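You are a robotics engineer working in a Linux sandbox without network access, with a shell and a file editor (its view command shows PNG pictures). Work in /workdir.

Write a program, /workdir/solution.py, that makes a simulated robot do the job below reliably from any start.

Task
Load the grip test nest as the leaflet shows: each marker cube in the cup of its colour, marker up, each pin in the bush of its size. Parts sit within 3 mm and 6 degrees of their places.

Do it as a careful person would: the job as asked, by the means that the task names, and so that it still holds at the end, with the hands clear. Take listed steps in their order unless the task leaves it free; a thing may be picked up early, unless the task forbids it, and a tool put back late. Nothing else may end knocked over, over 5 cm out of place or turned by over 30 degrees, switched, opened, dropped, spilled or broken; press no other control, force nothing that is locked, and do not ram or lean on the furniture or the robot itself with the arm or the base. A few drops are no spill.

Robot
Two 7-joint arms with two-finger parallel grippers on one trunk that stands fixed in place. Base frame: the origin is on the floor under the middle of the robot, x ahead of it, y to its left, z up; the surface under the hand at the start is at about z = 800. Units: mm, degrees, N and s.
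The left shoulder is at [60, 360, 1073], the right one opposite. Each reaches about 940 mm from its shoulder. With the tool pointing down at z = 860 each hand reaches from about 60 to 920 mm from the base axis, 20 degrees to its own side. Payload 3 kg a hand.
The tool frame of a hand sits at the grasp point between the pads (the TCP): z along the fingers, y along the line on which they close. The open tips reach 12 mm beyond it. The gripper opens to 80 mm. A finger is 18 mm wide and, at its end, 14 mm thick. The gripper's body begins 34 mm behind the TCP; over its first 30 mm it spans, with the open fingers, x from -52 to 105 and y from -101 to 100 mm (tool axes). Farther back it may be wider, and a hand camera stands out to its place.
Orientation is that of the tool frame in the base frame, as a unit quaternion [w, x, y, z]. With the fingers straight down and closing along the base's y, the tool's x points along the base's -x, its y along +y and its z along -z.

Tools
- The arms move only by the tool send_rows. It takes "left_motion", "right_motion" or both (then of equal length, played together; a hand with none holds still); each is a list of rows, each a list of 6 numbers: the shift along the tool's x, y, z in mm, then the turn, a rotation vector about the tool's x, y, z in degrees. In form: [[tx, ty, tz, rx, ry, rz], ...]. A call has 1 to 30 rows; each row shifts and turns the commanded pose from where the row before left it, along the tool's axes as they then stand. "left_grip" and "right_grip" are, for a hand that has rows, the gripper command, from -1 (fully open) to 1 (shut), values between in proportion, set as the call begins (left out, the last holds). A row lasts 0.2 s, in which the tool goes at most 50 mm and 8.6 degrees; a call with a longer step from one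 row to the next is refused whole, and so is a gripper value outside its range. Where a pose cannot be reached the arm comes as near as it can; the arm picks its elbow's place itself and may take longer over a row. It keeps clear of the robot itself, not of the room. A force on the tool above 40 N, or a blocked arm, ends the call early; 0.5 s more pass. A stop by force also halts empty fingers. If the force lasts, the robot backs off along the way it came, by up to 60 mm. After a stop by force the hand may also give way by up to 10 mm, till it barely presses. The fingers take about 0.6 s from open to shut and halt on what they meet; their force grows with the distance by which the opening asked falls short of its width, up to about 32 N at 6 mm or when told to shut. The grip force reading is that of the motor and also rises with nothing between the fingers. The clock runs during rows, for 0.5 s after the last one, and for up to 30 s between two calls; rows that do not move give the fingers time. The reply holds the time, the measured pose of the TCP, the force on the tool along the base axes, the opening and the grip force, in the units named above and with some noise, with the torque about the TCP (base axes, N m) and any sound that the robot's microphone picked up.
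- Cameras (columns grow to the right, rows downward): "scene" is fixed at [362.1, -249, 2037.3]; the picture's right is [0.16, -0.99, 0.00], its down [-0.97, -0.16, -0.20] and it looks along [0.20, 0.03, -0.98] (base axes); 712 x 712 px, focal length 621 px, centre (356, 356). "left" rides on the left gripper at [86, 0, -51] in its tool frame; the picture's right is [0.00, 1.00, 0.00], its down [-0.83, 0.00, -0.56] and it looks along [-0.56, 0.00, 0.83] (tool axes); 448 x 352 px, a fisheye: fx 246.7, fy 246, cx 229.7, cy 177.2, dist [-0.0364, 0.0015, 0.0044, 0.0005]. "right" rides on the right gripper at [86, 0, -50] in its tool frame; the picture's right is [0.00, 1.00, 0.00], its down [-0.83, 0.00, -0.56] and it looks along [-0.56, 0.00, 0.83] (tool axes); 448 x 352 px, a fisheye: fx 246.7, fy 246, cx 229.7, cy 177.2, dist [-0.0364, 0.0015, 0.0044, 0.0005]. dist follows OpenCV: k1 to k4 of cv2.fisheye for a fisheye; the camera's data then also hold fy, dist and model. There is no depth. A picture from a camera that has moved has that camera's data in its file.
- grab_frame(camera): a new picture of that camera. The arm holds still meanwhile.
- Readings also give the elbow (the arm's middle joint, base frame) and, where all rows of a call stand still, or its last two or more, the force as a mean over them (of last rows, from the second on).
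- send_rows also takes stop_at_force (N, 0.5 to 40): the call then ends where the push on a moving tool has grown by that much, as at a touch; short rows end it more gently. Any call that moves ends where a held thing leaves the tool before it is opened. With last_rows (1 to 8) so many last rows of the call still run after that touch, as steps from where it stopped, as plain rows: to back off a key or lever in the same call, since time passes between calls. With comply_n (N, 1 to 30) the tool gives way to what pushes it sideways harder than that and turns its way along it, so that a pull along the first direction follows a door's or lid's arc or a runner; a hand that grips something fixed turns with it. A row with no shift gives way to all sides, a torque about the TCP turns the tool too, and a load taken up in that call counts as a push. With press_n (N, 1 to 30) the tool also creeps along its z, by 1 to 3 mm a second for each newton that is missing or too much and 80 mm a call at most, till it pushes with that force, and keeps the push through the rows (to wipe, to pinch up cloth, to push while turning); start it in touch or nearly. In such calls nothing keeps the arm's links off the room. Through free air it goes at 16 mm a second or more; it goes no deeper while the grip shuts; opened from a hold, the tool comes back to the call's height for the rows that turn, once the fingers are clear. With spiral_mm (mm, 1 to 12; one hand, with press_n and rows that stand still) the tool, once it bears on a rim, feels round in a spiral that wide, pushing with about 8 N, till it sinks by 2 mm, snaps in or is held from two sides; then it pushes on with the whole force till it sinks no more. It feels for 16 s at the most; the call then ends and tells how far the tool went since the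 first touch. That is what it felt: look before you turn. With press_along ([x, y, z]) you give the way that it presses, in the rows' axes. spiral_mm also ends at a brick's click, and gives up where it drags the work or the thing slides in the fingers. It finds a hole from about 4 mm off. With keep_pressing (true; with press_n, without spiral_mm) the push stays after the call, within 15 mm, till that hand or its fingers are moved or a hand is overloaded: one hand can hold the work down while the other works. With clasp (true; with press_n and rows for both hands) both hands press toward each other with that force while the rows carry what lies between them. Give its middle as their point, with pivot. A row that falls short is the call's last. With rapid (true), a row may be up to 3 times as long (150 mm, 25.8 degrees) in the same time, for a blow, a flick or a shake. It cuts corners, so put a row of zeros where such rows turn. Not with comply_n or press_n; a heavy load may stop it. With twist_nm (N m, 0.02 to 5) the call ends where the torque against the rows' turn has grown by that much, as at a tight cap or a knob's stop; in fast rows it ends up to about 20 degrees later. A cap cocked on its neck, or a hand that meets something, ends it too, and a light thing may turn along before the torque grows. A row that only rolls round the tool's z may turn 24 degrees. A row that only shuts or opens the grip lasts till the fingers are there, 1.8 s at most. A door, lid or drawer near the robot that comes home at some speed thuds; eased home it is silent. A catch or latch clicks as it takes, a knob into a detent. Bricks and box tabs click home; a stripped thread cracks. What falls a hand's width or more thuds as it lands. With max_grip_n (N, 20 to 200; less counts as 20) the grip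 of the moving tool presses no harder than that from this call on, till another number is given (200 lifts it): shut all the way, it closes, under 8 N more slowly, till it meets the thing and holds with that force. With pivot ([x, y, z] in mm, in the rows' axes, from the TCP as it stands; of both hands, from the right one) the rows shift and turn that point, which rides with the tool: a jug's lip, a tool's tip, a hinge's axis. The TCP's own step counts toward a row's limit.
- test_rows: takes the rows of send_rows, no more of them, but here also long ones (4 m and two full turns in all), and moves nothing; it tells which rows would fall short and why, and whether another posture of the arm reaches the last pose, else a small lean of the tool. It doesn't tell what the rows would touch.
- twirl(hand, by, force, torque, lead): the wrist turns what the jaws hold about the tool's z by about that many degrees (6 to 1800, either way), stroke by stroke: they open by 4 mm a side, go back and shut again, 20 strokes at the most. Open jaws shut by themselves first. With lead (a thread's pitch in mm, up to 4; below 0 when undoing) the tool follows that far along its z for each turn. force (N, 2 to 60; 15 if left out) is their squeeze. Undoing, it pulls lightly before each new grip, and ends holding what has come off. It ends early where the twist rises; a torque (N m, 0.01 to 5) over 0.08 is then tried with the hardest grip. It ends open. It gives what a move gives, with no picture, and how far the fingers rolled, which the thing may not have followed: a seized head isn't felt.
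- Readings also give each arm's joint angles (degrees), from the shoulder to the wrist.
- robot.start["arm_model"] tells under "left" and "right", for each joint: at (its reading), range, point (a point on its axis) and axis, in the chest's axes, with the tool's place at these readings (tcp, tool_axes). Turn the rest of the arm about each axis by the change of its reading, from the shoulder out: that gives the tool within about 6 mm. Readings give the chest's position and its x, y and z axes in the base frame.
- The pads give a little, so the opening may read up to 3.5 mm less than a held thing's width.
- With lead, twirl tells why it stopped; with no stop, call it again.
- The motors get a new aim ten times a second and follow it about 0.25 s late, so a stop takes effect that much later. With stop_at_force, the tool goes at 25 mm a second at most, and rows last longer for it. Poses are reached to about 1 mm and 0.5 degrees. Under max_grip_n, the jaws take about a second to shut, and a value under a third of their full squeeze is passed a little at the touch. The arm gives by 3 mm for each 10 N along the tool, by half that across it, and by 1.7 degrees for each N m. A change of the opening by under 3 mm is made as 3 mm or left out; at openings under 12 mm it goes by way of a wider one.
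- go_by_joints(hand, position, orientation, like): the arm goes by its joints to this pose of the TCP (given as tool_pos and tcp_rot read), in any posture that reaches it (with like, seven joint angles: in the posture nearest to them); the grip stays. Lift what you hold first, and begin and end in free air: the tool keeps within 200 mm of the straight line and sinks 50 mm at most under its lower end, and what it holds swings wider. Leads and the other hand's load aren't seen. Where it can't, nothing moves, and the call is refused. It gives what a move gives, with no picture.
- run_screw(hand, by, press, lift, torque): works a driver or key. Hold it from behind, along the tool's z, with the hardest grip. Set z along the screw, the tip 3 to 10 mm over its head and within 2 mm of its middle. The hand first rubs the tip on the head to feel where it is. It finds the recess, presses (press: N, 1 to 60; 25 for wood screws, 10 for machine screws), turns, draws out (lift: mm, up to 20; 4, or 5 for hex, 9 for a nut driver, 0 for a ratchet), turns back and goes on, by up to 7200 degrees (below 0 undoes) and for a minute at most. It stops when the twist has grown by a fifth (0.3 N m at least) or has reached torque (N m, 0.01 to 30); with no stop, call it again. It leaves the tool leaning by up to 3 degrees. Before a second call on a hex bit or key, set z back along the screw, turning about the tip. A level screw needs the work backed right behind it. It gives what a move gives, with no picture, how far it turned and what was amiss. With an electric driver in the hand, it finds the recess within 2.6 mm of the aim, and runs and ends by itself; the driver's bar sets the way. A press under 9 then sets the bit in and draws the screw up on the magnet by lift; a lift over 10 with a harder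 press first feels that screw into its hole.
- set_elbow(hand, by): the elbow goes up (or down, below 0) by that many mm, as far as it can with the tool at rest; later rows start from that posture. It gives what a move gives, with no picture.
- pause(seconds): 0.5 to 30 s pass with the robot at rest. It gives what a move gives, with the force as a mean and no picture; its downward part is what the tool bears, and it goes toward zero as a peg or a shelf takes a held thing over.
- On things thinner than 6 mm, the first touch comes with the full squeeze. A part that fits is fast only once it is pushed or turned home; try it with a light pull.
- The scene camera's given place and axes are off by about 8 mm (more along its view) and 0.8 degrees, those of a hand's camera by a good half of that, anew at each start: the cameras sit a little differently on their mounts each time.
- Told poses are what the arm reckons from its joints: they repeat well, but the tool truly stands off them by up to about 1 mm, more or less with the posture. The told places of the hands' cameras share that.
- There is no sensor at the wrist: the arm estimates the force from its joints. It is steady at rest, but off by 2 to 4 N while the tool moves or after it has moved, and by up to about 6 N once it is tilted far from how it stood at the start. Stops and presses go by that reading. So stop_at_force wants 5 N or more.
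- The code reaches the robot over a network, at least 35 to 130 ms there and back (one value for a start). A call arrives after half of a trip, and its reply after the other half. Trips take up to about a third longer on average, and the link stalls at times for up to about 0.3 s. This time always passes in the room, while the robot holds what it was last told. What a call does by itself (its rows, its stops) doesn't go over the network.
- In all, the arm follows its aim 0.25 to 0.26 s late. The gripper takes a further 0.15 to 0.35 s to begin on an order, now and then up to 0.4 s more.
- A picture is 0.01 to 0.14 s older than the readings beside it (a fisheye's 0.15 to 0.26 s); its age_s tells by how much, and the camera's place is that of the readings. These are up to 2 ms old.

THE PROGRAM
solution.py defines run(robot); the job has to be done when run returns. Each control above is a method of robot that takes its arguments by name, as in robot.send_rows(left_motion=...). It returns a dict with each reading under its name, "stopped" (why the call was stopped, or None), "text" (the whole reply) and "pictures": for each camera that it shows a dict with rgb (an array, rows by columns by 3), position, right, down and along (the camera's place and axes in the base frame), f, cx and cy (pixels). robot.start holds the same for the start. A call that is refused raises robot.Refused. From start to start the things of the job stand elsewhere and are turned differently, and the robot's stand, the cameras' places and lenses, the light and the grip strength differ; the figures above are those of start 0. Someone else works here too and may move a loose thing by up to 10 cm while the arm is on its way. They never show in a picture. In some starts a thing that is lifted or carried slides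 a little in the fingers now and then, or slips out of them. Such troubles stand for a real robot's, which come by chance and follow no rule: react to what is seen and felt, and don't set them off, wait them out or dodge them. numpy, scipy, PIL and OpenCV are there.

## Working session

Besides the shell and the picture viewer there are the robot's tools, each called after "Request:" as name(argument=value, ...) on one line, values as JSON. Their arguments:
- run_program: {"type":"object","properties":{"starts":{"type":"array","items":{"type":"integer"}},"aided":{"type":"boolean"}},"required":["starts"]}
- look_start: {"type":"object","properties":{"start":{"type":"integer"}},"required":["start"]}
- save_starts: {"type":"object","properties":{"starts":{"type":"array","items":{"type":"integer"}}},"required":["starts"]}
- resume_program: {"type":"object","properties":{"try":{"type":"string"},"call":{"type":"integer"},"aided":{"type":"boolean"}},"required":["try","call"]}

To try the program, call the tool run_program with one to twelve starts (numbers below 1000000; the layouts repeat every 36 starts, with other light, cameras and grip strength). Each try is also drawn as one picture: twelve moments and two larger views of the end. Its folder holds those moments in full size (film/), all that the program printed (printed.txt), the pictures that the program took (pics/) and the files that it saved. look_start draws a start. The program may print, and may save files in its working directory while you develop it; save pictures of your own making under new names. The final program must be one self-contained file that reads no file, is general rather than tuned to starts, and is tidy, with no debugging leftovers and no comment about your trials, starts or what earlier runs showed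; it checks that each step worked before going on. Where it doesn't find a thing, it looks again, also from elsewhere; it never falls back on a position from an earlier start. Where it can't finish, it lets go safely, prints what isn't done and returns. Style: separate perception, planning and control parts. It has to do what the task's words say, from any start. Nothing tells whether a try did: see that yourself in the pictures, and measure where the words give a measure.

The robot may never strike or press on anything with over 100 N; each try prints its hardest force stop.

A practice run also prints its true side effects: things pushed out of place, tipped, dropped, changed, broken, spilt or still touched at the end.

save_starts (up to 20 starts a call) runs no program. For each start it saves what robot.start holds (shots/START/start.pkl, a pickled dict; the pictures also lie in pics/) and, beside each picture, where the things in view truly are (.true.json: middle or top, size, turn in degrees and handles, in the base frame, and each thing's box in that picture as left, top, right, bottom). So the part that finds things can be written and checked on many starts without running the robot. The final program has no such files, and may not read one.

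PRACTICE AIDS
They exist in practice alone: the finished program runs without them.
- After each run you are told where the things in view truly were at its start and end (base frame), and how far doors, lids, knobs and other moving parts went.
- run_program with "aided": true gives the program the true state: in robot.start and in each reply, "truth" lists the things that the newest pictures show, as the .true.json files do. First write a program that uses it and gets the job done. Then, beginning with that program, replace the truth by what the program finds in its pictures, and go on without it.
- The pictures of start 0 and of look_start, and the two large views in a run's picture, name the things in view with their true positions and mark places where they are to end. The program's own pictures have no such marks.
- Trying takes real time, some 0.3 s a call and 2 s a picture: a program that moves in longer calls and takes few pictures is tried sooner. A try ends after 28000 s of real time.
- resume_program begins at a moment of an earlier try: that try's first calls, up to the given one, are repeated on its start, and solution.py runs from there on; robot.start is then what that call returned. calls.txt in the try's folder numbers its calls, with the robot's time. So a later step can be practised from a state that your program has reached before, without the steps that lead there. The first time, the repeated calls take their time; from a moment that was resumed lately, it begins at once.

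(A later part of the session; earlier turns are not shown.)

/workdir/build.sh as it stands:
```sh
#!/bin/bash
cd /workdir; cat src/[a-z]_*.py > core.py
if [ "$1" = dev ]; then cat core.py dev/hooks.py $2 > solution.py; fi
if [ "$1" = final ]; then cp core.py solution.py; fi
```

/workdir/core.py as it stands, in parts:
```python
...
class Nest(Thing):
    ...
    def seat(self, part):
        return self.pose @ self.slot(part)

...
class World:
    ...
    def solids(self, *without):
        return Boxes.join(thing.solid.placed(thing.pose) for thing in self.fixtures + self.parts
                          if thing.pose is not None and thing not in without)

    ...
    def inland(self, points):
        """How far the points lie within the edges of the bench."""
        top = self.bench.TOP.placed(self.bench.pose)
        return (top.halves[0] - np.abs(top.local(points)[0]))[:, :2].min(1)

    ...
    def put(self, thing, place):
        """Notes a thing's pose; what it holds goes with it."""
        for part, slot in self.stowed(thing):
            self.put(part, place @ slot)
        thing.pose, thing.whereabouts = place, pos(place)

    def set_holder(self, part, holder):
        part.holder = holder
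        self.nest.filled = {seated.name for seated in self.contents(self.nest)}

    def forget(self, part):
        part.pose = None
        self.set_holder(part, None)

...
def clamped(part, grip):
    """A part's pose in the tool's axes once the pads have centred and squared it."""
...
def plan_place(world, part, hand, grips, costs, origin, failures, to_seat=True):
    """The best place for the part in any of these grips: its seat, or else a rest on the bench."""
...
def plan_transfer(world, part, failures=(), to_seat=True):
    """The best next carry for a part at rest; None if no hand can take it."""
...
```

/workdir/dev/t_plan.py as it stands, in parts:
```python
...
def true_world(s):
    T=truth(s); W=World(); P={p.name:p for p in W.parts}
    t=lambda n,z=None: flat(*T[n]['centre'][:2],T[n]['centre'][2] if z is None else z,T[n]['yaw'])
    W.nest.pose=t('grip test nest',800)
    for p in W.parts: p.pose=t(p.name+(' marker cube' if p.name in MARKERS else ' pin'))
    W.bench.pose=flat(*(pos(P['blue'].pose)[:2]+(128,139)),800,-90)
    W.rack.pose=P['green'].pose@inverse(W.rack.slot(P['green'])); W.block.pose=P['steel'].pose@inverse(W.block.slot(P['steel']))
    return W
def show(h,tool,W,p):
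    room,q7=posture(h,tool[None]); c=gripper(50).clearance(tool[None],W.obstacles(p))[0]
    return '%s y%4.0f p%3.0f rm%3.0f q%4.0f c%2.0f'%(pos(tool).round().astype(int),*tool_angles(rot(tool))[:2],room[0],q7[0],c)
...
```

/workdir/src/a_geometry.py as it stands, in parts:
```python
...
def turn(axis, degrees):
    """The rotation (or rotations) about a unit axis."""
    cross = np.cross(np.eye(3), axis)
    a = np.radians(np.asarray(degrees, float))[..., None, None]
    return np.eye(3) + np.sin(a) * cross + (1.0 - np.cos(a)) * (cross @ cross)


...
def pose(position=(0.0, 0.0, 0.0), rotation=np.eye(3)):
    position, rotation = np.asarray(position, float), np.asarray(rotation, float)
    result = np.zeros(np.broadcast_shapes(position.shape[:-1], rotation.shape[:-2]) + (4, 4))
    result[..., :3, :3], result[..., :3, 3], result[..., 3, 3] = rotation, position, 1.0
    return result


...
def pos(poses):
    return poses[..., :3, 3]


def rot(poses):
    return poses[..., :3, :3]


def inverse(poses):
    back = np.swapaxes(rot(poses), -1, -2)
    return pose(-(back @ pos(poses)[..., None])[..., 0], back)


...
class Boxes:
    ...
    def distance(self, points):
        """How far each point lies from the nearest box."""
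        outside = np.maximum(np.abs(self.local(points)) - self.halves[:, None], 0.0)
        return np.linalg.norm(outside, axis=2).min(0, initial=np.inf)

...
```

Request:
resume_program(try="017_start21", call=197)

```text
start 21: the program ran to its end; ended at 2125 s after 904 calls; force stops 0; side effects: orange cube is still touched; picture: runs/018_start21/film.png
truly, at the start (base frame, mm): grip test nest middle [772.0, -313.0, 827.0], turned -88.0 degrees; blue marker cube middle [807.0, -795.0, 819.0], turned -93.0 degrees; green marker cube middle [732.0, -19.0, 827.0], turned -85.0 degrees; orange marker cube middle [797.0, -12.0, 827.0], turned -85.0 degrees; red marker cube middle [725.0, 47.0, 827.0], turned -86.0 degrees; yellow marker cube middle [791.0, 53.0, 827.0], turned -86.0 degrees; copper pin middle [762.0, 186.0, 836.0], turned -104.0 degrees; steel pin middle [772.0, 226.0, 836.0], turned -104.0 degrees; brass pin middle [782.0, 267.0, 836.0], turned -104.0 degrees; parts scale tare button middle [614.0, 385.0, 819.0], slid to -0.0 (shut 0.0, open 2.0); chequered calibration board middle [655.0, 235.0, 807.0], turned -86.0 degrees; parts scale middle [700.0, 440.0, 809.0], turned -90.0 degrees; pin block middle [772.0, 226.0, 815.0], turned -104.0 degrees; blank sheet middle [742.0, -328.0, 800.0], its own corners [[593.0, -223.0, 800.0], [593.0, -433.0, 800.0], [890.0, -433.0, 800.0], [890.0, -223.0, 800.0]], 100% lying open; cube rack middle [764.0, -16.0, 811.0], turned -85.0 degrees; sponge middle [890.0, 450.0, 816.0]
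truly, at the end (base frame, mm): grip test nest middle [772.0, -312.0, 827.0], turned -89.0 degrees; blue marker cube middle [764.0, -270.0, 853.0], turned -46.0 degrees; green marker cube middle [684.0, -253.0, 831.0], turned -73.0 degrees; orange marker cube middle [540.0, -479.0, 917.0], turned 80.0 degrees; red marker cube middle [808.0, -372.0, 845.0], turned -88.0 degrees; yellow marker cube middle [806.0, -250.0, 845.0], turned -59.0 degrees; copper pin middle [717.0, -159.0, 811.0], turned 123.0 degrees; steel pin middle [772.0, 226.0, 836.0], turned -104.0 degrees; brass pin middle [782.0, 267.0, 836.0], turned -104.0 degrees; drop area sheet middle [737.0, -601.0, 800.0], its own corners [[588.0, -496.0, 800.0], [588.0, -706.0, 800.0], [885.0, -706.0, 800.0], [885.0, -496.0, 800.0]], 100% lying open; blank sheet middle [742.0, -329.0, 800.0], its own corners [[593.0, -225.0, 800.0], [594.0, -435.0, 800.0], [891.0, -433.0, 800.0], [890.0, -223.0, 800.0]], 100% lying open; clamp wheel middle [733.0, -799.0, 722.0], turned to 350.0 degrees (shut 0.0, open 360.0)
truly, parts that move: parts scale tare button slides from 0 (shut) to 2 (open) mm: -0 at the start, -0 to -0 on the way, -0 at the end; console power switch turns from -12 (shut) to 12 (open) degrees: 12 at the start, 12 to 12 on the way, 12 at the end; clear button slides from 0 (shut) to 3 (open) mm: -0 at the start, -0 to -0 on the way, -0 at the end; calibrate button slides from 0 (shut) to 3 (open) mm: -0 at the start, -0 to -0 on the way, -0 at the end; scan button slides from 0 (shut) to 3 (open) mm: -0 at the start, -0 to -0 on the way, -0 at the end; red stop button slides from 0 (shut) to 8 (open) mm: 0 at the start, 0 to 0 on the way, 0 at the end; clamp wheel turns from 0 (shut) to 360 (open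) degrees: 350 at the start, 350 to 350 on the way, 350 at the end; camera dial turns from -45 (shut) to 45 (open) degrees: -45 at the start, -45 to -45 on the way, -45 at the end
yellow: it slipped out of the fingers
green: it slipped out of the fingers
copper: it slipped out of the fingers
blue: it was not found
blue: it was not found
blue: it was not found
red: it slipped out of the fingers
red: it did not come to rest at the height of its place
red: it did not come to rest at the height of its place
green: it slipped out of the fingers
orange: it slipped out of the fingers
orange: it slipped out of the fingers
Traceback (most recent call last):
  File "solution.py", line 2313, in run
    try: _run(rec)
         ~~~~^^^^^
  File "solution.py", line 2258, in run
    Job(robot).run()
    ~~~~~~~~~~~~~~^^
  File "solution.py", line 2246, in run
    self.load_all()
    ~~~~~~~~~~~~~^^
  File "solution.py", line 2224, in load_all
    step(part)
    ~~~~^^^^^^
  File "solution.py", line 2204, in load
    self.move(part)
    ~~~~~~~~~^^^^^^
  File "solution.py", line 2185, in move
    if self.deliver(self.holding_arm(), to_seat) and not to_seat:
       ~~~~~~~~~~~~^^^^^^^^^^^^^^^^^^^^^^^^^^^^^
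  File "solution.py", line 2164, in deliver
    goal = self.approach(arm, plan, depth)
  File "solution.py", line 2146, in approach
    arm.sink_to(shifted(rough, (depth + HOVER) * Z))
    ~~~~~~~~~~~^^^^^^^^^^^^^^^^^^^^^^^^^^^^^^^^^^^^^
  File "solution.py", line 1873, in sink_to
    self.follow([goal], 5.0, stop_at_force=TOUCH_FORCE)
    ~~~~~~~~~~~^^^^^^^^^^^^^^^^^^^^^^^^^^^^^^^^^^^^^^^^
  File "solution.py", line 1865, in follow
    stopped = self.send(rows, opening, **options)
  File "solution.py", line 1852, in send
    reply = self.call("send_rows", **options)
  File "solution.py", line 1836, in call
    return getattr(self.robot, control)(**arguments)
           ~~~~~~~^^^^^^^^^^^^^^^^^^^^^
  File "solution.py", line 2354, in _capped
    if len(s.calls) > 1100: raise RuntimeError('too long')
                            ^^^^^^^^^^^^^^^^^^^^^^^^^^^^^^
RuntimeError: too long
```

```bash
cd /workdir; grep -n "DISCOVER\|SETBACK\|PLAN\|PLACE\|CHECK\|LEADS\|held" runs/018_start21/log.txt | awk -F: '$1>290' | cut -c1-190
```

```text
292:PLACE copper seat=True cost 1.6 [ 872.18 -250.29  837.56] y-163.4 t0.1
293:#197 337s r 19 [745.2, -244.7, 951.1] [ 30.3 -32.1  -0.3] w 0.0 F [1.4, 0.5, -2.1] q [-30  32  39 115 -18  12 -14]  stopped in row 19 (right hand): the held thing left the tool 
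294:SETBACK it slipped out of the fingers
308:   CHECK blue lost
311:   CHECK yellow [1.4  0.45]
314:   CHECK red lost
317:   CHECK green lost
320:   CHECK orange lost
328:   LEADS [[812.0, -363.0], [831.0, -309.0], [747.0, -446.0], [759.0, -298.0], [744.0, -315.0], [700.0, -371.0], [801.0, -250.0], [685.0, -378.0]]
336:   DISCOVER blue [ 812.33 -363.48  818.  ] 3 False  None 12.9s
344:   DISCOVER blue [ 831.01 -308.89  818.  ] 3 False  None 11.9s
352:   DISCOVER blue [ 747.44 -445.93  818.  ] 3 False  None 11.1s
360:   DISCOVER blue [ 759.44 -297.91  818.  ] 3 False  None 10.9s
368:   DISCOVER blue [ 743.53 -314.86  818.  ] 3 False  None 12.5s
376:   DISCOVER blue [ 699.94 -371.18  818.  ] 3 False  None 9.8s
384:   DISCOVER blue [ 801.04 -249.78  818.  ] 3 False  None 9.1s
392:   DISCOVER blue [ 684.72 -377.67  818.  ] 3 False  None 10.3s
403:   DISCOVER blue [ 825.2  -558.16  818.  ] 3 False  None 10.0s
410:   DISCOVER blue [ 887.01 -811.62  818.  ] 3 False  None 9.8s
421:   DISCOVER blue [ 822.63 -544.3   818.  ] 3 False  None 11.4s
432:   DISCOVER blue [ 824.69 -531.07  818.  ] 3 False  None 11.4s
449:   LEADS [[681.0, -248.0], [812.0, -363.0], [831.0, -309.0], [705.0, -174.0], [748.0, -446.0], [649.0, -171.0], [777.0, 220.0], [788.0, -1.0]]
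457:   DISCOVER blue [ 681.3 -248.4  818. ] 3 False  None 10.7s
465:   DISCOVER blue [ 811.6  -363.01  818.  ] 3 False  None 12.0s
473:   DISCOVER blue [ 830.96 -308.82  818.  ] 3 False  None 11.5s
482:   DISCOVER blue [ 705.44 -174.13  818.  ] 3 False  None 9.4s
490:   DISCOVER blue [ 747.6  -445.91  818.  ] 3 False  None 11.1s
499:   DISCOVER blue [ 648.56 -170.72  818.  ] 3 False  None 10.3s
509:   DISCOVER blue [777.11 219.99 818.  ] 3 False  None 9.5s
519:   DISCOVER blue [788.3   -0.56 818.  ] 3 False  None 10.6s
530:   DISCOVER blue [ 825.43 -558.76  818.  ] 3 False  None 11.1s
537:   DISCOVER blue [ 886.43 -812.07  818.  ] 3 False  None 8.9s
548:   DISCOVER blue [ 822.06 -544.3   818.  ] 3 False  None 11.6s
559:   DISCOVER blue [ 822.73 -530.75  818.  ] 3 False  None 10.4s
576:   LEADS [[759.0, -298.0], [809.0, -70.0], [744.0, -315.0], [801.0, -250.0], [731.0, -4.0], [681.0, -248.0], [812.0, -363.0], [831.0, -309.0]]
584:   DISCOVER blue [ 759.45 -297.88  818.  ] 3 False  None 11.0s
592:   DISCOVER blue [808.86 -70.45 818.  ] 3 False  None 11.3s
600:   DISCOVER blue [ 743.53 -314.86  818.  ] 3 False  None 10.3s
608:   DISCOVER blue [ 800.97 -249.69  818.  ] 3 False  None 9.9s
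616:   DISCOVER blue [731.11  -4.16 818.  ] 3 False  None 10.4s
624:   DISCOVER blue [ 681.29 -248.42  818.  ] 3 False  None 9.8s
632:   DISCOVER blue [ 811.66 -363.02  818.  ] 3 False  None 11.8s
640:   DISCOVER blue [ 830.9 -308.9  818. ] 3 False  None 11.4s
651:   DISCOVER blue [ 825.29 -557.65  818.  ] 3 False  None 11.4s
658:   DISCOVER blue [ 886.32 -812.6   818.  ] 3 False  None 10.2s
669:   DISCOVER blue [ 822.64 -544.45  818.  ] 3 False  None 11.5s
680:   DISCOVER blue [ 824.01 -531.2   818.  ] 3 False  None 12.5s
697:   LEADS [[812.0, -363.0], [831.0, -309.0], [748.0, -446.0], [759.0, -298.0], [801.0, -250.0], [685.0, -378.0], [681.0, -248.0], [707.0, -173.0]]
705:   DISCOVER red [ 811.61 -363.05  818.  ] 3 True [ 821.95 -307.87  826.98] y103.1 t90.0 m0.82 None 0.9s
713:   LEADS [[831.0, -309.0], [812.0, -363.0], [748.0, -446.0], [647.0, -174.0], [681.0, -248.0], [707.0, -173.0], [760.0, -298.0], [801.0, -250.0]]
721:   DISCOVER green [ 830.97 -308.9   818.  ] 3 False  None 10.2s
729:   DISCOVER green [ 811.58 -363.08  818.  ] 3 False  None 10.8s
737:   DISCOVER green [ 747.66 -445.84  818.  ] 3 True [ 640.99 -177.52  818.67] y161.2 t90.0 m0.80 None 0.9s
745:   LEADS [[748.0, -446.0], [812.0, -363.0], [831.0, -309.0], [685.0, -378.0], [759.0, -298.0], [681.0, -249.0], [714.0, -169.0], [801.0, -250.0]]
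753:   DISCOVER orange [ 747.6 -446.   818. ] 3 True [ 749.99 -446.94  818.72] y11.8 t179.9 m0.95 None 2.5s
761:   LEADS [[831.0, -309.0], [812.0, -363.0], [748.0, -446.0], [714.0, -169.0], [801.0, -250.0], [759.0, -298.0], [681.0, -248.0], [745.0, -245.0]]
769:   DISCOVER copper [ 830.97 -308.8   818.  ] 3 False  None 13.6s
777:   DISCOVER copper [ 811.59 -363.05  818.  ] 3 False  None 13.2s
785:   DISCOVER copper [ 747.58 -445.87  818.  ] 3 False  None 12.3s
794:   DISCOVER copper [ 714.03 -168.62  818.  ] 3 True [ 716.88 -160.    810.04] y122.7 t90.0 m0.94 None 2.0s
802:PLAN red right cost 39.9 open 50 0.7s
810:PLACE red seat=False cost 26.5 [ 540. -480.  819.] y80.0 t90.0
813:   held red [-6.   -0.14 13.29] d [ 0.17 -0.14  0.07  0.24  0.17  0.26] m0.87 n40 1.1s
818:PLAN red right cost 15.1 open 50 0.7s
825:#767 1506s r 5 [531.9, -477.8, 865.1] [170.1  44.9   0. ] w 9.5 F [3.9, 1.3, -1.8] q [ 21  13 -32 140 162  17  22]  stopped in row 5 (right hand): the held thing left the tool; 
826:SETBACK it slipped out of the fingers
834:   LEADS [[528.0, -473.0], [829.0, -307.0], [805.0, -374.0], [748.0, -446.0], [327.0, -430.0], [294.0, -369.0], [834.0, -371.0], [352.0, -557.0]]
841:   DISCOVER red [ 528.   -472.96  818.  ] 3 True [ 526.73 -470.55  818.3 ] y80.8 t90.1 m0.89 None 0.4s
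842:PLAN red right cost 17.4 open 50 0.7s
851:PLACE red seat=False cost 28.0 [ 540. -480.  819.] y50.0 t90.0
854:   held red [-2.65  0.21 13.69] d [-1.1   0.21 -0.9  -0.02 -0.32  0.02] m0.76 n19 0.9s
859:PLAN red right cost 11.8 open 50 0.7s
867:PLACE red seat=True cost 8.0 [ 805.19 -373.9   845.22] y-88.6 t0.0
871:   held red [-10.72   0.07   5.61] d [-0.68  0.07 -0.98  0.15 -0.28 -0.11] m0.76 n19 1.0s
875:   held red [-10.91   0.09   5.47] d [-0.19  0.02 -0.14  0.07  0.04 -0.05] m0.76 n19 1.0s
882:SETBACK it did not come to rest at the height of its place
883:PLACE red seat=True cost 15.1 [ 805.81 -372.88  843.9 ] y-88.9 t0.4
886:   held red [-10.88   0.06   5.53] d [ 0.03 -0.03  0.06  0.   -0.44 -0.01] m0.76 n19 1.0s
890:   held red [-11.     0.07   5.46] d [-0.12  0.02 -0.07 -0.06  0.04  0.06] m0.76 n19 1.0s
896:SETBACK it did not come to rest at the height of its place
897:PLACE red seat=False cost 28.2 [ 540. -480.  819.] y50.2 t90.0
901:   held red [-10.78   0.15   5.64] d [ 0.22  0.07  0.19  0.05  0.17 -0.03] m0.76 n19 0.9s
906:PLAN red right cost 17.6 open 50 0.7s
914:PLACE red seat=False cost 12.3 [ 540. -480.  819.] y-150.0 t0.0
917:   held red [-4.24  0.08 13.4 ] d [-0.83  0.08 -1.26 -0.05 -0.61 -0.01] m0.82 n28 1.1s
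922:PLAN red right cost 0.7 open 50 0.2s
930:PLACE red seat=True cost 0.4 [ 807.6  -372.61  844.02] y-88.7 t0.4
933:   held red [-0.    0.03 11.83] d [-0.4   0.03  0.04  0.14 -0.   -0.04] m0.94 n91 0.9s
937:   held red [ 0.02  0.01 11.83] d [ 0.03 -0.02 -0.    0.06  0.04  0.03] m0.92 n89 1.1s
946:   CHECK red [0.52 0.97]
954:PLAN green right cost 17.9 open 50 0.8s
961:#872 1715s r 5 [632.9, -182.5, 865.3] [-143.6   55.     0.2] w 7.3 F [2.3, 0.9, -1.4] q [ 11  23   5 125 141  26  22]  stopped in row 5 (right hand): the held thing left the tool; 
962:SETBACK it slipped out of the fingers
975:   CHECK yellow [1.25 0.64]
978:   CHECK red [0.42 0.62]
986:   LEADS [[638.0, -181.0], [683.0, -254.0], [732.0, -19.0], [797.0, -3.0], [739.0, 44.0], [790.0, 48.0], [323.0, -414.0], [297.0, -371.0]]
994:   DISCOVER green [ 638.11 -180.84  818.  ] 3 True [ 631.64 -184.46  818.19] y-26.9 t90.0 m0.97 None 1.1s
995:PLAN green left cost 18.9 open 50 0.8s
1005:PLACE green seat=False cost 12.8 [ 540. -120.  819.] y-140.0 t0.0
1010:   held green [-6.17 -0.83 13.2 ] d [-2.15 -0.83 -0.46  0.07  0.32 -0.07] m0.84 n31 0.8s
1015:PLAN green right cost 0.9 open 50 0.3s
1025:PLACE green seat=True cost 0.4 [ 683.06 -254.81  831.07] y-73.7 t0.0
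1028:   held green [-0.1  -0.05 11.05] d [-0.08 -0.05 -0.44  0.57 -0.16 -0.  ] m0.94 n91 0.9s
1032:   held green [ 0.01 -0.07 11.04] d [ 0.11 -0.01 -0.02  0.08  0.12  0.03] m0.92 n90 1.1s
1042:   CHECK green [0.63 0.47]
1050:PLAN orange right cost 33.9 open 50 0.3s
1058:PLACE orange seat=False cost 27.9 [ 540. -480.  819.] y-110.0 t90.0
1062:   held orange [-3.67 -0.02 13.88] d [-0.19 -0.02 -0.14  0.12  0.59 -0.03] m0.82 n28 0.9s
1067:PLAN orange right cost 25.4 open 50 0.8s
1075:PLACE orange seat=False cost 25.3 [ 540. -480.  819.] y-110.0 t90.0
1078:   held orange [-0.55  0.08 10.07] d [-0.87  0.08 -0.43  0.13  0.12 -0.06] m0.56 n50 1.0s
1083:PLAN orange right cost 25.4 open 50 0.8s
1091:PLACE orange seat=False cost 25.3 [ 540. -480.  819.] y-110.0 t90.0
1094:   held orange [-0.14  0.02 11.02] d [-0.43  0.02 -0.48  0.24  0.16 -0.05] m0.55 n50 1.1s
1099:PLAN orange right cost 25.4 open 50 0.8s
1106:#988 1934s r 5 [539.9, -480.8, 865.5] [-20.2   0.   -0.2] w 27.8 F [3.8, 0.5, 0.3] q [-20  12   6 139  -2  30   8]  stopped in row 5 (right hand): the held thing left the tool; 
1107:SETBACK it slipped out of the fingers
1115:   LEADS [[749.0, -443.0], [548.0, -486.0], [686.0, -376.0], [355.0, -389.0], [333.0, -409.0], [315.0, -480.0], [294.0, -371.0], [347.0, -560.0]]
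1123:   DISCOVER orange [ 749.14 -443.14  818.  ] 3 True [ 546.99 -482.87  819.62] y70.3 t180.0 m0.93 None 2.7s
1124:PLAN orange right cost 33.1 open 50 0.7s
1131:#1008 1966s r 5 [556.2, -486.2, 865.9] [-19.9  55.1   0.2] w 24.8 F [1.5, 2.4, -1.2] q [-14  45  -2  84   4 106   2]  stopped in row 5 (right hand): the held thing left the tool; 
1132:SETBACK it slipped out of the fingers
1140:   LEADS [[556.0, -489.0], [686.0, -376.0], [749.0, -443.0], [318.0, -407.0], [324.0, -443.0], [356.0, -389.0], [289.0, -365.0], [356.0, -555.0]]
1147:   DISCOVER orange [ 556.17 -488.74  818.  ] 3 True [ 554.67 -485.93  818.98] y72.9 t89.9 m0.87 None 0.5s
1148:PLAN orange right cost 26.4 open 50 0.8s
1156:PLACE orange seat=False cost 25.8 [ 540. -480.  819.] y80.0 t90.0
1159:   held orange [-0.83  0.16  9.86] d [-0.15  0.16 -0.84 -0.05  0.22 -0.01] m0.87 n40 0.8s
1164:PLAN orange right cost 26.3 open 50 0.7s
1172:PLACE orange seat=False cost 25.8 [ 540. -480.  819.] y80.0 t90.0
1175:   held orange [-0.22 -0.07  9.38] d [-0.53 -0.07 -0.52  0.06 -0.01  0.13] m0.87 n41 1.0s
1180:PLAN orange right cost 26.3 open 50 0.7s
1188:PLACE orange seat=False cost 25.8 [ 540. -480.  819.] y80.0 t90.0
1191:   held orange [-1.09 -0.18 10.47] d [-0.53 -0.18 -0.73  0.45  0.65 -0.04] m0.87 n40 1.0s
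1196:PLAN orange right cost 26.3 open 50 0.8s
1204:PLACE orange seat=False cost 25.8 [ 540. -480.  819.] y80.0 t90.0
1207:   held orange [-1.38 -0.12 10.43] d [-0.48 -0.12 -0.67  0.2   0.16  0.09] m0.87 n40 1.0s
1212:PLAN orange right cost 26.3 open 50 0.8s
1220:PLACE orange seat=False cost 25.8 [ 540. -480.  819.] y80.0 t90.0
1223:   held orange [-0.3  -0.12  9.82] d [-0.46 -0.12 -0.38  0.29 -0.07 -0.04] m0.88 n42 0.9s
1228:PLAN orange right cost 26.3 open 50 0.8s
1236:PLACE orange seat=False cost 25.8 [ 540. -480.  819.] y80.0 t90.0
1239:   held orange [-0.17 -0.11  9.64] d [-0.72 -0.11 -0.76  0.21  0.31 -0.04] m0.88 n42 1.1s
```

```bash
cd /workdir; cat src/d_detect.py
```

```text
# ---- First guesses from a whole picture ----


def marker_corners(view, marker):
    """The corners, in pixels, of each place where the picture shows this marker."""
    zoom = 3 if view.fisheye is None else 2
    codes = cv2.aruco.Dictionary.getByteListFromBits(marker.bits)
    settings = cv2.aruco.DetectorParameters()
    settings.adaptiveThreshWinSizeMin, settings.adaptiveThreshWinSizeMax = 11, 51
    settings.adaptiveThreshWinSizeStep = 20
    settings.polygonalApproxAccuracyRate = 0.06
    settings.minMarkerDistanceRate = 0.02
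    settings.errorCorrectionRate = 1.0
    settings.perspectiveRemoveIgnoredMarginPerCell = 0.25
    settings.perspectiveRemovePixelPerCell = 8
    detector = cv2.aruco.ArucoDetector(cv2.aruco.Dictionary(codes, len(marker.bits), 2), settings)
    grey = cv2.resize(view.rgb.min(2), None, fx=zoom, fy=zoom, interpolation=cv2.INTER_CUBIC)
    return [(corners[0] + 0.5) / zoom - 0.5 for corners in detector.detectMarkers(grey)[0]]


def rigid_match(local, seen):
    """The level pose that lays the local points on the seen ones."""
    a, b = local - local.mean(0), seen - seen.mean(0)
    yaw = np.degrees(np.arctan2(np.sum(np.cross(a, b)[:, 2]), np.sum(a[:, :2] * b[:, :2])))
    return pose(seen.mean(0) - turn(Z, yaw) @ local.mean(0), turn(Z, yaw))


def level_markers(view, marker, z):
    """Poses of the marker, taken to lie level at height z."""
    spots = [view.on_level(corners, z) for corners in marker_corners(view, marker)]
    sides = [np.linalg.norm(spot - np.roll(spot, 1, axis=0), axis=1) for spot in spots]
    return [rigid_match(marker.corners, spot) for spot, side in zip(spots, sides)
            if np.abs(side / marker.side - 1).max() < 0.3]


def free_markers(view, marker):
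    """Poses of the marker, however it lies; each sighting allows two."""
    places = []
    for corners in marker_corners(view, marker):
        rays = view.rays(corners)
        facing = pose(view.eye, turn_onto(Z, unit(rays.mean(0))))
        local = rays @ rot(facing)
        _, turns, shifts, _ = cv2.solvePnPGeneric(
            marker.corners.astype(float), np.ascontiguousarray(local[:, :2] / local[:, 2:]),
            np.eye(3), None, flags=cv2.SOLVEPNP_IPPE_SQUARE)
        places += [facing @ pose(t.ravel(), cv2.Rodrigues(r)[0]) for r, t in zip(turns, shifts)]
    return places


def level_grid(centre, reach, step, z):
    """A square of points at height z; rows run along y and columns along x."""
    steps = np.arange(-reach, reach + step / 2, step)
    return np.stack(np.broadcast_arrays(centre[0] + steps, centre[1] + steps[:, None], z), axis=-1)


def nest_guess(view, nest):
    """The pose that puts a ring of each cup's colour where that cup belongs."""
    step, centre = 4.0, view.on_level(view.centre, TABLE_Z)
    reach = 700.0 if view.fisheye is None else 360.0
    radius = np.linalg.norm(level_grid((0, 0), 40, step, 0), axis=2)
    ring, off = (radius > 19) & (radius < 32), (radius < 12) | (radius > 36)
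    kernel = (ring / ring.sum() - 0.6 * off / off.sum()).astype(np.float32)
    rings = {}
    for name, (_, _, floor, _) in nest.CUPS.items():
        grid = level_grid(centre, reach, step, floor + nest.CUP_DEPTH)
        rings[name] = np.clip(cv2.filter2D(view.sample(view.project(grid), view.likeness(name)), -1, kernel), 0, 0.45)
    best = (-1.0, None)
    for yaw in np.arange(0.0, 360.0, 3.0):
        total = 0.0
        for name, plane in rings.items():
            dx, dy, _ = turn(Z, yaw) @ pos(nest.cup(name)) / step
            total = total + cv2.warpAffine(plane, np.float32([[1, 0, -dx], [0, 1, -dy]]), plane.shape)
        x, y, _ = grid[np.unravel_index(total.argmax(), total.shape)]
        best = max(best, (total.max(), flat(x, y, TABLE_Z, yaw)), key=lambda entry: entry[0])
    return best[1]


def colour_patches(view, name, z, known=Boxes()):
    """Patches of a part's colour and size, as points at height z, but not on the known solids."""
    mask = view.likeness(name) > 0.5
    if len(known.halves) and len(rows):
        mask[rows, columns] = ~known.hide(view.on_level(np.c_[columns, rows], TABLE_Z), view.eye)
    mask = cv2.morphologyEx(mask.astype(np.uint8), cv2.MORPH_OPEN, np.ones((2, 2), np.uint8))
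    count, labels = cv2.connectedComponents(mask)
    patches = []
    for label in range(1, count):
        points = view.on_level(np.argwhere(labels == label)[:, ::-1], z)
        distance = np.linalg.norm(points.mean(0) - view.eye)
        area = len(points) * (distance / view.focal[0]) ** 2
        if 120 < area < 4500 and len(points) >= 25 and (view.fisheye is None or distance < 650):
            patches.append(points)
    return sorted(patches, key=len, reverse=True)[:8]


def changed_spots(view, earlier, z):
    """Where something of a part's size has come or gone between two pictures.

    Returns points at height z, each with its strength as a multiple of the pictures' grain.
    """
    change = view.image - earlier.image
    detail = cv2.GaussianBlur(change, (0, 0), 1.0) - cv2.GaussianBlur(change, (0, 0), 8.0)
    detail = np.abs(detail).max(2)
    strength = cv2.GaussianBlur(np.minimum(detail, 0.15), (0, 0), 5.0)
    grain = np.median(strength) + 1e-4
    peaks = (strength == cv2.dilate(strength, np.ones((25, 25)))) & (strength > 1.8 * grain)
    spots = []
    for row, column in np.argwhere(peaks):
        weights = np.zeros_like(detail)
        near = np.s_[max(row - 20, 0):row + 21, max(column - 20, 0):column + 21]
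        weights[near] = np.clip(detail[near] - 0.3 * strength[row, column] - grain, 1e-6, 0.1)
        moments = cv2.moments(weights)
        middle = np.array([moments["m10"], moments["m01"]]) / moments["m00"]
        spots.append((view.on_level(middle, z), strength[row, column] / grain))
    return spots


def marker_contrast(cube, place, views, others):
    """How much brighter the marker's white cells are than its black ones; None if out of sight."""
    points = transform(place, cube.marker.centres + cube.HALF * Z)
    contrasts = []
    for view in views:
        if unit(view.eye - points.mean(0)) @ rot(place)[:, 2] > 0.2 and view.shows(points, others).mean() > 0.6:
            values = view.sample(view.project(points)[None])[0].min(1)
            contrasts.append(values[cube.marker.white].mean() - values[~cube.marker.white].mean())
    return max(contrasts, default=None)


def with_marker(cube, place, views, others):
    """Of the 24 poses that fill the same room, the one that has the marker where it is."""
    def evidence(candidate):
        contrast = marker_contrast(cube, candidate, views, others)
        return 0.12 - 0.02 * rot(candidate)[2, 2] if contrast is None else contrast
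    return max(place @ pose(rotation=Rotation.create_group("O").as_matrix()), key=evidence)


def streakiness(pin, places, views):
    """For a pin at each pose, how much more the views vary across it than along it."""
    along, across = np.meshgrid(np.linspace(-28, 28, 15), np.linspace(-0.85, 0.85, 9) * pin.radius)
    centres, axes, scores = pos(places)[:, None], rot(places)[:, None, :, 2], []
    for view in views:
        sides = unit(np.cross(axes, view.eye - centres))
        points = centres + along.reshape(-1, 1) * axes + across.reshape(-1, 1) * sides
        values = view.sample(view.project(points)).mean(2).reshape(-1, *along.shape)
        steps_across, steps_along = (np.abs(np.diff(values, axis=k)).mean((1, 2)) for k in (1, 2))
        scores.append(steps_across - steps_along)
    return np.mean(scores, axis=0)


def streak_guess(pin, spot, views):
    """The pose near a spot that lays a fallen pin along the clearest highlights."""
    rng, count = np.random.default_rng(0), 6000
    headings, slopes = rng.uniform(0, 360, count), 60 * rng.random(count) ** 3
    places = pose(spot + rng.uniform((-30, -30, -12), (30, 30, 35), (count, 3)),
                  turn(Z, headings) @ turn(X, 90 - slopes))
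    for scale in (4.0, 2.8, 2.0, 1.2, 0.8):
        leaders = places[np.argsort(-streakiness(pin, places, views))[:30]]
        parents, moves = np.repeat(leaders, 20, axis=0), rng.normal(0, scale, (2, 600, 3))
        children = pose(pos(parents) + moves[0], from_rotvec(2 * moves[1]) @ rot(parents))
        places = np.r_[leaders, children]
    return places[streakiness(pin, places, views).argmax()]


def block_guesses(view, block, stored):
    """Poses of the pin block that put its coloured pins on patches of their colours."""
    z = TABLE_Z + block.FLOOR + 44.0
    spots = {pin.name: [patch.mean(0) for patch in colour_patches(view, pin.name, z)]
             for pin in stored if pin.name in HUES}
    holes = {name: np.array([block.HOLES[name], 0.0, z - TABLE_Z]) for name in spots}
    if len(spots) == 2:
        local = np.array(list(holes.values()))
        return [rigid_match(local, np.array(pair)) for pair in itertools.product(*spots.values())
                if abs(np.linalg.norm(pair[0] - pair[1]) - np.linalg.norm(local[0] - local[1])) < 14]
    return [pose(spot, turn(Z, yaw)) @ pose(-holes[name])
            for name in spots for spot in spots[name][:3] for yaw in range(0, 360, 12)]


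def fits(thing, guesses, views, others, play, keep=3, windows=COARSE, axes=np.eye(3)):
    """Tries each guess briefly and fits the likeliest in full."""
    if len(guesses) > keep:
        brief = (windows[0], 3.0)
        trials = [fit(thing, guess, views, others, play, brief, axes) for guess in guesses]
        guesses = [trial.pose for trial in sorted(trials, key=merit, reverse=True)[:keep]]
    return [fit(thing, guess, views, others, play, windows, axes) for guess in guesses]


def merit(result):
    """A fit's share of confirmed edges, lessened where few of them were in sight."""
    return 0.0 if result is None else result.share * result.count / (result.count + 6.0)


def best_of(results, thing=None, views=()):
    """The best of the fits, or None; for a pin it counts that its highlights run along it."""
    def evidence(result):
        streaks = streakiness(thing, result.pose[None], views)[0] if isinstance(thing, Pin) else 0.0
        return merit(result) + 2.0 * max(streaks, 0.0)
    return max(results, key=evidence, default=None)
```

```bash
cd /workdir/dev; sed -n 1156,1172p ../runs/018_start21/log.txt | cut -c1-170; sed -n 818,826p ../runs/018_start21/log.txt | cut -c1-170;  sed -n 842,852p ../runs/018_start21/log.txt | cut -c1-170; sed -n 906,915p ../runs/018_start21/log.txt | cut -c1-170; cat t_plan.py; sed -n 60,196p ../src/a_geometry.py
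```

```text
PLACE orange seat=False cost 25.8 [ 540. -480.  819.] y80.0 t90.0
#1030 1994s r 6 [539.5, -480.0, 927.8] [80.2 -0.1  0.2] w 37.8 F [3.5, -0.2, -2.0] q [-11   4  -3 138   1  38 -95]   
#1031 pic right
   held orange [-0.83  0.16  9.86] d [-0.15  0.16 -0.84 -0.05  0.22 -0.01] m0.87 n40 0.8s
#1032 2000s r 21 [539.4, -481.9, 837.6] [80.2 -0.4 -0.3] w 37.8 F [0.6, 1.3, 0.2] q [-12  16  -2 138   2  26 -96] ['stop_at_force']  
#1033 2002s r 10 [540.1, -481.9, 829.6] [80.2 -0.4 -0.1] w 37.8 F [2.5, 0.4, 0.7] q [-12  17  -2 138   2  25 -96] ['stop_at_force'] stopped in row 6 (right hand): the for
#1034 2004s r 4 [540.1, -481.9, 829.6] [80.2 -0.4 -0.1] w 49.7 F [2.4, 0.5, 0.5] q [-12  17  -2 138   2  25 -96] ['right_grip']  
#1035 2006s r 7 [539.2, -481.8, 894.8] [80.2 -0.4 -0.1] w 49.7 F [1.7, 2.2, -2.2] q [-12   8  -2 138   1  34 -96]   
PLAN orange right cost 26.3 open 50 0.7s
#1037 2013s r 28 [541.0, -479.2, 917.4] [-100.1   -0.1   -0.2] w 49.7 F [1.4, -1.8, 0.0] q [ -2   5 -11 138   1  37  85] ['right_grip']  
#1038 pic right
   sight orange 1 [ 540.64 -481.06  818.95] y80.9 t89.9 m0.90 n54 d [ 0.64 -1.06 -0.05 -0.05  0.09  0.91] 0.1s
#1039 2014s r 5 [540.5, -481.2, 885.3] [-98.9   0.1   0.2] w 49.7 F [1.3, 1.3, 0.0] q [ -3   9 -11 138   3  33  82]   
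#1040 2018s r 18 [540.7, -481.4, 828.9] [-99.    0.1   0.2] w 49.7 F [2.7, 0.5, -1.0] q [ -4  18  -9 138   7  25  80] ['stop_at_force']  
#1041 2021s r 6 [540.6, -481.4, 829.0] [-99.    0.1   0.2] w 37.5 F [2.5, 0.6, -1.1] q [ -4  18  -9 138   7  25  80] ['right_grip']  
#1042 2022s r 5 [540.3, -481.5, 865.1] [-99.    0.1   0.2] w 37.5 F [1.6, 0.4, -1.2] q [ -3  12 -11 138   5  30  82]   
PLACE orange seat=False cost 25.8 [ 540. -480.  819.] y80.0 t90.0
PLAN red right cost 15.1 open 50 0.7s
#762 1496s r 16 [531.2, -478.6, 923.8] [169.5  44.9   0.1] w 49.7 F [3.2, 0.5, -2.0] q [ 13   3 -25 139 164   8  16] ['right_grip']  
#763 pic right
   sight red 1 [ 540.93 -479.34  819.16] y80.1 t90.0 m0.82 n27 d [ 0.93  0.66  0.16 -0.   -0.    0.1 ] 0.1s
#764 1498s r 5 [532.0, -477.9, 885.5] [170.   44.9   0.2] w 49.7 F [2.5, 0.7, 0.0] q [ 13   9 -24 140 164  14  17]   
#765 1502s r 18 [532.7, -478.0, 829.1] [170.   44.9   0.2] w 49.7 F [2.4, 2.5, -0.4] q [ 20  19 -31 140 163  23  23] ['stop_at_force']  
#766 1504s r 6 [532.8, -477.9, 829.0] [170.   44.9   0.2] w 37.5 F [2.1, 2.6, -0.4] q [ 20  19 -31 140 163  23  23] ['right_grip']  
#767 1506s r 5 [531.9, -477.8, 865.1] [170.1  44.9   0. ] w 9.5 F [3.9, 1.3, -1.8] q [ 21  13 -32 140 162  17  22]  stopped in row 5 (right hand): the held thing left the
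SETBACK it slipped out of the fingers
PLAN red right cost 17.4 open 50 0.7s
#782 1531s r 30 [516.0, -472.5, 925.4] [-165.6   40.6   -0.3] w 50.0 F [1.4, 1.7, -1.0] q [ -4  -2  -6 148 106  16  54] ['right_grip']  
#783 1535s r 5 [517.7, -469.5, 923.6] [170.7  45.   -0.1] w 50.0 F [2.9, 1.3, -1.6] q [-94 -33  91 150 134  26  72] ['right_grip']  
#784 pic right
   sight red 1 [ 527.6  -469.68  819.03] y80.9 t90.0 m0.82 n27 d [ 0.87  0.86  0.73 -0.01  0.05  0.09] 0.1s
#785 1536s r 5 [519.3, -468.4, 884.7] [171.4  45.1  -0.1] w 50.0 F [3.4, 1.5, 0.3] q [-103  -38  101  149  141   32   68]   
#786 1540s r 18 [518.5, -468.1, 830.4] [171.4  45.1  -0.1] w 50.0 F [2.7, 0.9, -0.5] q [-111  -46  112  148  150   38   66] ['stop_at_force']  
#787 1543s r 6 [518.4, -468.2, 830.5] [171.4  45.1  -0.1] w 37.5 F [2.4, 0.9, -0.6] q [-111  -46  112  148  150   38   66] ['right_grip']  
#788 1544s r 5 [517.7, -467.7, 866.0] [171.4  45.1  -0.1] w 37.5 F [4.2, 2.4, -1.8] q [-106  -40  105  149  144   34   67]   
PLACE red seat=False cost 28.0 [ 540. -480.  819.] y50.0 t90.0
#790 1547s r 10 [532.7, -474.1, 928.4] [139.9  45.1   0.4] w 37.5 F [1.5, 2.1, -1.5] q [-106  -37  108  136  146   -1   90]   
PLAN red right cost 17.6 open 50 0.7s
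#832 1634s r 4 [533.1, -473.6, 923.7] [140.2  54.9  -0.3] w 49.7 F [3.4, 0.4, -0.2] q [-96 -59 105 141 148   9 106] ['right_grip']  
#833 pic right
   sight red 1 [ 541.83 -480.88  819.16] y50.3 t90.0 m0.86 n36 d [ 1.83 -0.88  0.16  0.    0.    0.08] 0.1s
#834 1636s r 5 [535.3, -475.4, 885.6] [140.1  55.    0.3] w 49.7 F [3.5, 0.4, -2.0] q [-99 -66 110 139 154  12 106]   
#835 1640s r 18 [534.3, -474.2, 830.2] [140.1  55.    0.3] w 49.7 F [4.0, 0.5, -1.1] q [-101  -74  116  136  162   15  107] ['stop_at_force']  
#836 1642s r 6 [534.4, -474.2, 830.2] [140.1  55.    0.3] w 37.5 F [4.3, 0.5, -1.1] q [-101  -74  116  136  162   15  107] ['right_grip']  
#837 1644s r 5 [534.0, -474.6, 865.6] [140.1  55.    0.3] w 37.5 F [4.3, -0.3, -1.1] q [-100  -68  112  139  157   13  106]   
PLACE red seat=False cost 12.3 [ 540. -480.  819.] y-150.0 t0.0
#839 1650s r 30 [534.8, -469.8, 928.0] [-60.4 -35.2  -0.2] w 37.5 F [4.0, -0.5, -0.8] q [-96 -41  99 150  42  11  32]   
from util import *
import time
def true_world(s):
    T=truth(s); W=World(); P={p.name:p for p in W.parts}
    t=lambda n,z=None: flat(*T[n]['centre'][:2],T[n]['centre'][2] if z is None else z,T[n]['yaw'])
    W.nest.pose=t('grip test nest',800)
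    for p in W.parts: p.pose=t(p.name+(' marker cube' if p.name in MARKERS else ' pin'))
    W.bench.pose=flat(*(pos(P['blue'].pose)[:2]+(128,139)),800,-90)
    W.rack.pose=P['green'].pose@inverse(W.rack.slot(P['green'])); W.block.pose=P['steel'].pose@inverse(W.block.slot(P['steel']))
    return W
def show(h,tool,W,p):
    room,q7=posture(h,tool[None]); c=gripper(50).clearance(tool[None],W.obstacles(p))[0]
    return '%s y%4.0f p%3.0f rm%3.0f q%4.0f c%2.0f'%(pos(tool).round().astype(int),*tool_angles(rot(tool))[:2],room[0],q7[0],c)
def play(W,p,verbose=True):
    out=[]
    for k in range(6):
        t0=time.time(); pl=plan_transfer(W,p,[]); dt=time.time()-t0
        if pl is None: out.append('NONE'); print('  NO PLAN',p.name); break
        if verbose: print('  %-6s %s %s -> %s %s cost %.1f %.1fs'%(p.name,pl.hand[0],show(pl.hand,p.pose@inverse(pl.grip),W,p),show(pl.hand,pl.target@inverse(pl.grip),W,p),'SEAT' if pl.seated else 'rest',pl.cost,dt))
        out.append('%s%.0f'%(pl.hand[0],pl.cost)); p.pose=pl.target
        if pl.seated: break
    return p.name[:3]+':'+','.join(out)
if __name__=='__main__':
    for h in HANDS:
        S=start(0); print(posture(h,tool_of(S,h)[None]),S[h+'_joint angles'])
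    print(tool_angles(tool_rotation(30,20,10)))
    starts=[int(a) for a in sys.argv[1:]]
    for s in starts or range(36):
        W=true_world(s); print(s,' '.join(play(W,p,bool(starts)) for p in W.parts),flush=True)
def flat(x, y, z, yaw=0.0):
    return pose((x, y, z), turn(Z, yaw))


def pos(poses):
    return poses[..., :3, 3]


def rot(poses):
    return poses[..., :3, :3]


def inverse(poses):
    back = np.swapaxes(rot(poses), -1, -2)
    return pose(-(back @ pos(poses)[..., None])[..., 0], back)


def transform(frame, points):
    return np.asarray(points, float) @ rot(frame).T + pos(frame)


def shifted(poses, shift):
    return pose(pos(poses) + shift, rot(poses))


def bearing(vectors):
    return np.degrees(np.arctan2(vectors[..., 1], vectors[..., 0]))


def yaw_of(poses):
    return bearing(rot(poses)[..., 0])


def angle_between(a, b):
    return np.degrees(np.arccos(np.clip(np.sum(a * b, axis=-1), -1.0, 1.0)))


def apart(a, b):
    """The distance and the angle between two poses."""
    return np.linalg.norm(pos(a) - pos(b)), np.linalg.norm(to_rotvec(rot(a).T @ rot(b)))


def tool_rotation(yaw, pitch=0.0, roll=0.0):
    """Fingers down at no pitch and roll; a pitch above 0 raises the camera's side."""
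    return turn(Z, yaw) @ TOOL_DOWN @ turn(Y, pitch) @ turn(X, roll)


def tool_angles(rotation):
    """Yaw, pitch and roll as tool_rotation takes them."""
    yaw, pitch, roll = Rotation.from_matrix(rotation @ TOOL_DOWN).as_euler("ZYX", degrees=True)
    return np.array([yaw, pitch, -roll])


class Boxes:
    """A solid, or several, as a set of oriented boxes."""

    def __init__(self, frames=(), halves=()):
        self.frames = np.reshape(frames, (-1, 4, 4))
        self.halves = np.reshape(halves, (-1, 3))

    @classmethod
    def span(cls, xs, ys, zs, frame=np.eye(4)):
        bounds = np.array([xs, ys, zs], float)
        return cls(frame @ pose(bounds.mean(1)), np.ptp(bounds, axis=1) / 2)

    @classmethod
    def column(cls, radius, zs, frame=np.eye(4)):
        """An upright cylinder, as the octagon within it."""
        long, short = radius * 0.924, radius * 0.383
        return cls.join(cls.span((-long, long), (-short, short), zs, frame @ flat(0, 0, 0, a))
                        for a in (0, 45, 90, 135))

    @classmethod
    def join(cls, solids):
        solids = [cls(), *solids]
        return cls(np.concatenate([s.frames for s in solids]),
                   np.concatenate([s.halves for s in solids]))

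    def __add__(self, other):
        return Boxes.join([self, other])

    def placed(self, frame):
        return Boxes(frame @ self.frames, self.halves)

    def grown(self, margin):
        return Boxes(self.frames, self.halves + margin)

    def local(self, points):
        """The points in the axes of each box: boxes by points by 3."""
        return (points[None] - pos(self.frames)[:, None]) @ rot(self.frames)

    def distance(self, points):
        """How far each point lies from the nearest box."""
        outside = np.maximum(np.abs(self.local(points)) - self.halves[:, None], 0.0)
        return np.linalg.norm(outside, axis=2).min(0, initial=np.inf)

    def hide(self, points, eye):
        """Which points have a box between them and the eye."""
        start = self.local(points)
        step = self.local(eye[None]) - start
        step[np.abs(step) < 1e-9] = 1e-9
        reach = np.copysign(self.halves[:, None], step)
        enter, leave = ((-reach - start) / step).max(2), ((reach - start) / step).min(2)
        return ((leave > np.maximum(enter, 0.0)) & (enter < 1.0)).any(0)

    def clearance(self, poses, others, limit=30.0):
        """For this solid at each pose, its gap to the others up to limit; below 0 in overlap."""
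        mine = poses[:, None] @ self.frames
        centres = others.local(pos(mine).reshape(-1, 3))
        rough = np.linalg.norm(np.maximum(np.abs(centres) - others.halves[:, None], 0.0), axis=2)
        rough = rough.reshape(len(others.halves), *mine.shape[:2])
        other, index, own = np.nonzero(rough - np.linalg.norm(self.halves, axis=1) < limit)
        result = np.full(len(poses), float(limit))
        relative = inverse(others.frames)[other] @ mine[index, own]
        np.minimum.at(result, index, box_gap(others.halves[other], self.halves[own], relative))
        return result

    def gap(self, place, others):
        return self.clearance(place[None], others)[0]


def box_gap(half_a, half_b, b_in_a):
    """The widest gap along the fifteen separating axes, for pairs of boxes."""
    r, t, size = rot(b_in_a), pos(b_in_a), np.abs(rot(b_in_a))
    gap = (np.abs(t) - half_a - np.einsum("nij,nj->ni", size, half_b)).max(1)
    along_b = np.abs(np.einsum("ni,nij->nj", t, r))
    gap = np.maximum(gap, (along_b - half_b - np.einsum("ni,nij->nj", half_a, size)).max(1))
    for i, j in itertools.product(range(3), repeat=2):
        i1, i2, j1, j2 = (i + 1) % 3, (i + 2) % 3, (j + 1) % 3, (j + 2) % 3
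        length = np.hypot(r[:, i1, j], r[:, i2, j])
        free = (np.abs(t[:, i2] * r[:, i1, j] - t[:, i1] * r[:, i2, j])
                - half_a[:, i1] * size[:, i2, j] - half_a[:, i2] * size[:, i1, j]
                - half_b[:, j1] * size[:, i, j2] - half_b[:, j2] * size[:, i, j1])
        gap = np.where(length > 0.05, np.maximum(gap, free / np.maximum(length, 0.05)), gap)
    return gap
```

```bash
cd /workdir; ./build.sh none; cd dev; export OMP_NUM_THREADS=1 OPENBLAS_NUM_THREADS=1; cat > t_seq.py <<'E'
from t_plan import *
import collections
O=Rotation.create_group("O").as_matrix()
def step(W,p,hist):
    pl=plan_transfer(W,p,hist)
    if pl is None: return None
    tool=p.pose@inverse(pl.grip); origin=pos(p.pose); old=p.pose; W.forget(p)
    pc=plan_place(W,p,pl.hand,clamped(p,pl.grip)[None],np.zeros(1),origin+36*Z,hist)
    W.put(p,pc.target)
    return pl,pc,tool,pc.target@inverse(clamped(p,pl.grip))
def setup(s,k):
    W=true_world(s)
    for q in W.parts[:k]: W.put(q,W.nest.seat(q)); W.set_holder(q,W.nest)
    p=W.parts[k]; W.set_holder(p,None); return W,p
def case(i):
    rng=np.random.default_rng(i); s=i%36; k=int(rng.integers(8)); W,p=setup(s,k)
    while True:
        a,b=pos(p.pose),pos(W.nest.seat(p)); c=a+(b-a)*rng.random()+rng.normal(0,70,3); c[2]=820
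        if W.solids(p).distance(c[None])[0]>45 and W.inland(c[None])[0]>30: break
    R=turn(Z,rng.uniform(0,360))@(O[rng.integers(24)] if k<5 else turn(X,90))
    W.put(p,pose((c[0],c[1],819 if k<5 else 800+p.radius),R)); return W,p
def seq(W,p,verbose=False):
    out=[]
    for n in range(7):
        t0=rot(p.pose)[2,2]; r=step(W,p,[])
        if r is None: out.append('NONE'); break
        pl,pc,a,b=r; out.append('%s%.0f(%d)'%(pl.hand[0],pl.cost,round(t0)))
        if verbose: print('  ',p.name,pl.hand[0],show(pl.hand,a,W,p),'->',show(pl.hand,b,W,p),pc.seated,'%.1f %.1f'%(pl.cost,pc.cost))
        if pc.seated: break
    return out
if __name__=='__main__':
    a,b=int(sys.argv[1]),int(sys.argv[2]); H=collections.Counter(); t0=time.time()
    for i in range(a,b):
        W,p=case(i); f=(1-round(rot(p.pose)[2,2])) if isinstance(p,Cube) else 'pin'; at=pos(p.pose).round(); o=seq(W,p,b-a<4)
        H[f,len(o) if o[-1]!='NONE' else 99]+=1
        if len(o)>(f+2 if f!='pin' else 3) or o[-1]=='NONE': print(i,p.name,at,o,flush=True)
    print(sorted(H.items(),key=str),time.time()-t0)
E
(timeout 550 python t_seq.py 0 150 > /tmp/s1.txt &  timeout 550 python t_seq.py 150 300 > /tmp/s2.txt; wait); cat /tmp/s1.txt /tmp/s2.txt
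```

```text
40 orange [ 530. -126.  819.] ['r26(0)', 'r25(0)', 'r25(0)', 'r25(0)', 'r25(0)', 'r25(0)', 'r25(0)']
98 red [ 645. -443.  819.] ['r33(-1)', 'r25(0)', 'r25(0)', 'r25(0)', 'r25(0)', 'r25(0)', 'r25(0)']
110 orange [ 606. -150.  819.] ['r34(-1)', 'r25(0)', 'r25(0)', 'r25(0)', 'r25(0)', 'r25(0)', 'r25(0)']
118 green [ 563. -287.  819.] ['r34(-1)', 'r25(0)', 'r25(0)', 'r25(0)', 'r25(0)', 'r25(0)', 'r25(0)']
[(('pin', 2), 37), (('pin', 3), 25), ((0, 1), 14), ((1, 1), 23), ((1, 2), 22), ((1, 3), 10), ((1, 7), 1), ((2, 2), 7), ((2, 3), 7), ((2, 4), 1), ((2, 7), 3)] 255.86211681365967
164 orange [ 658. -486.  819.] ['r33(-1)', 'r25(0)', 'r25(0)', 'r25(0)', 'r25(0)', 'r25(0)', 'r25(0)']
184 red [469. 106. 819.] ['r34(-1)', 'r25(0)', 'r25(0)', 'r25(0)', 'r25(0)', 'r25(0)', 'r25(0)']
190 red [ 835. -481.  819.] ['r26(0)', 'r25(0)', 'r25(0)', 'r25(0)', 'r25(0)', 'r25(0)', 'r25(0)']
216 brass [955. 314. 808.] ['NONE']
218 orange [ 718. -107.  819.] ['r40(-1)', 'r33(-1)', 'r25(0)', 'r25(0)', 'r25(0)', 'r25(0)', 'r25(0)']
274 orange [ 484. -378.  819.] ['r34(-1)', 'r25(0)', 'r25(0)', 'r25(0)', 'r25(0)', 'r25(0)', 'r25(0)']
[(('pin', 2), 44), (('pin', 3), 16), (('pin', 99), 1), ((0, 1), 11), ((0, 2), 1), ((1, 1), 27), ((1, 2), 23), ((1, 3), 10), ((1, 7), 1), ((2, 2), 4), ((2, 3), 7), ((2, 4), 1), ((2, 7), 4)] 288.0019257068634
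```

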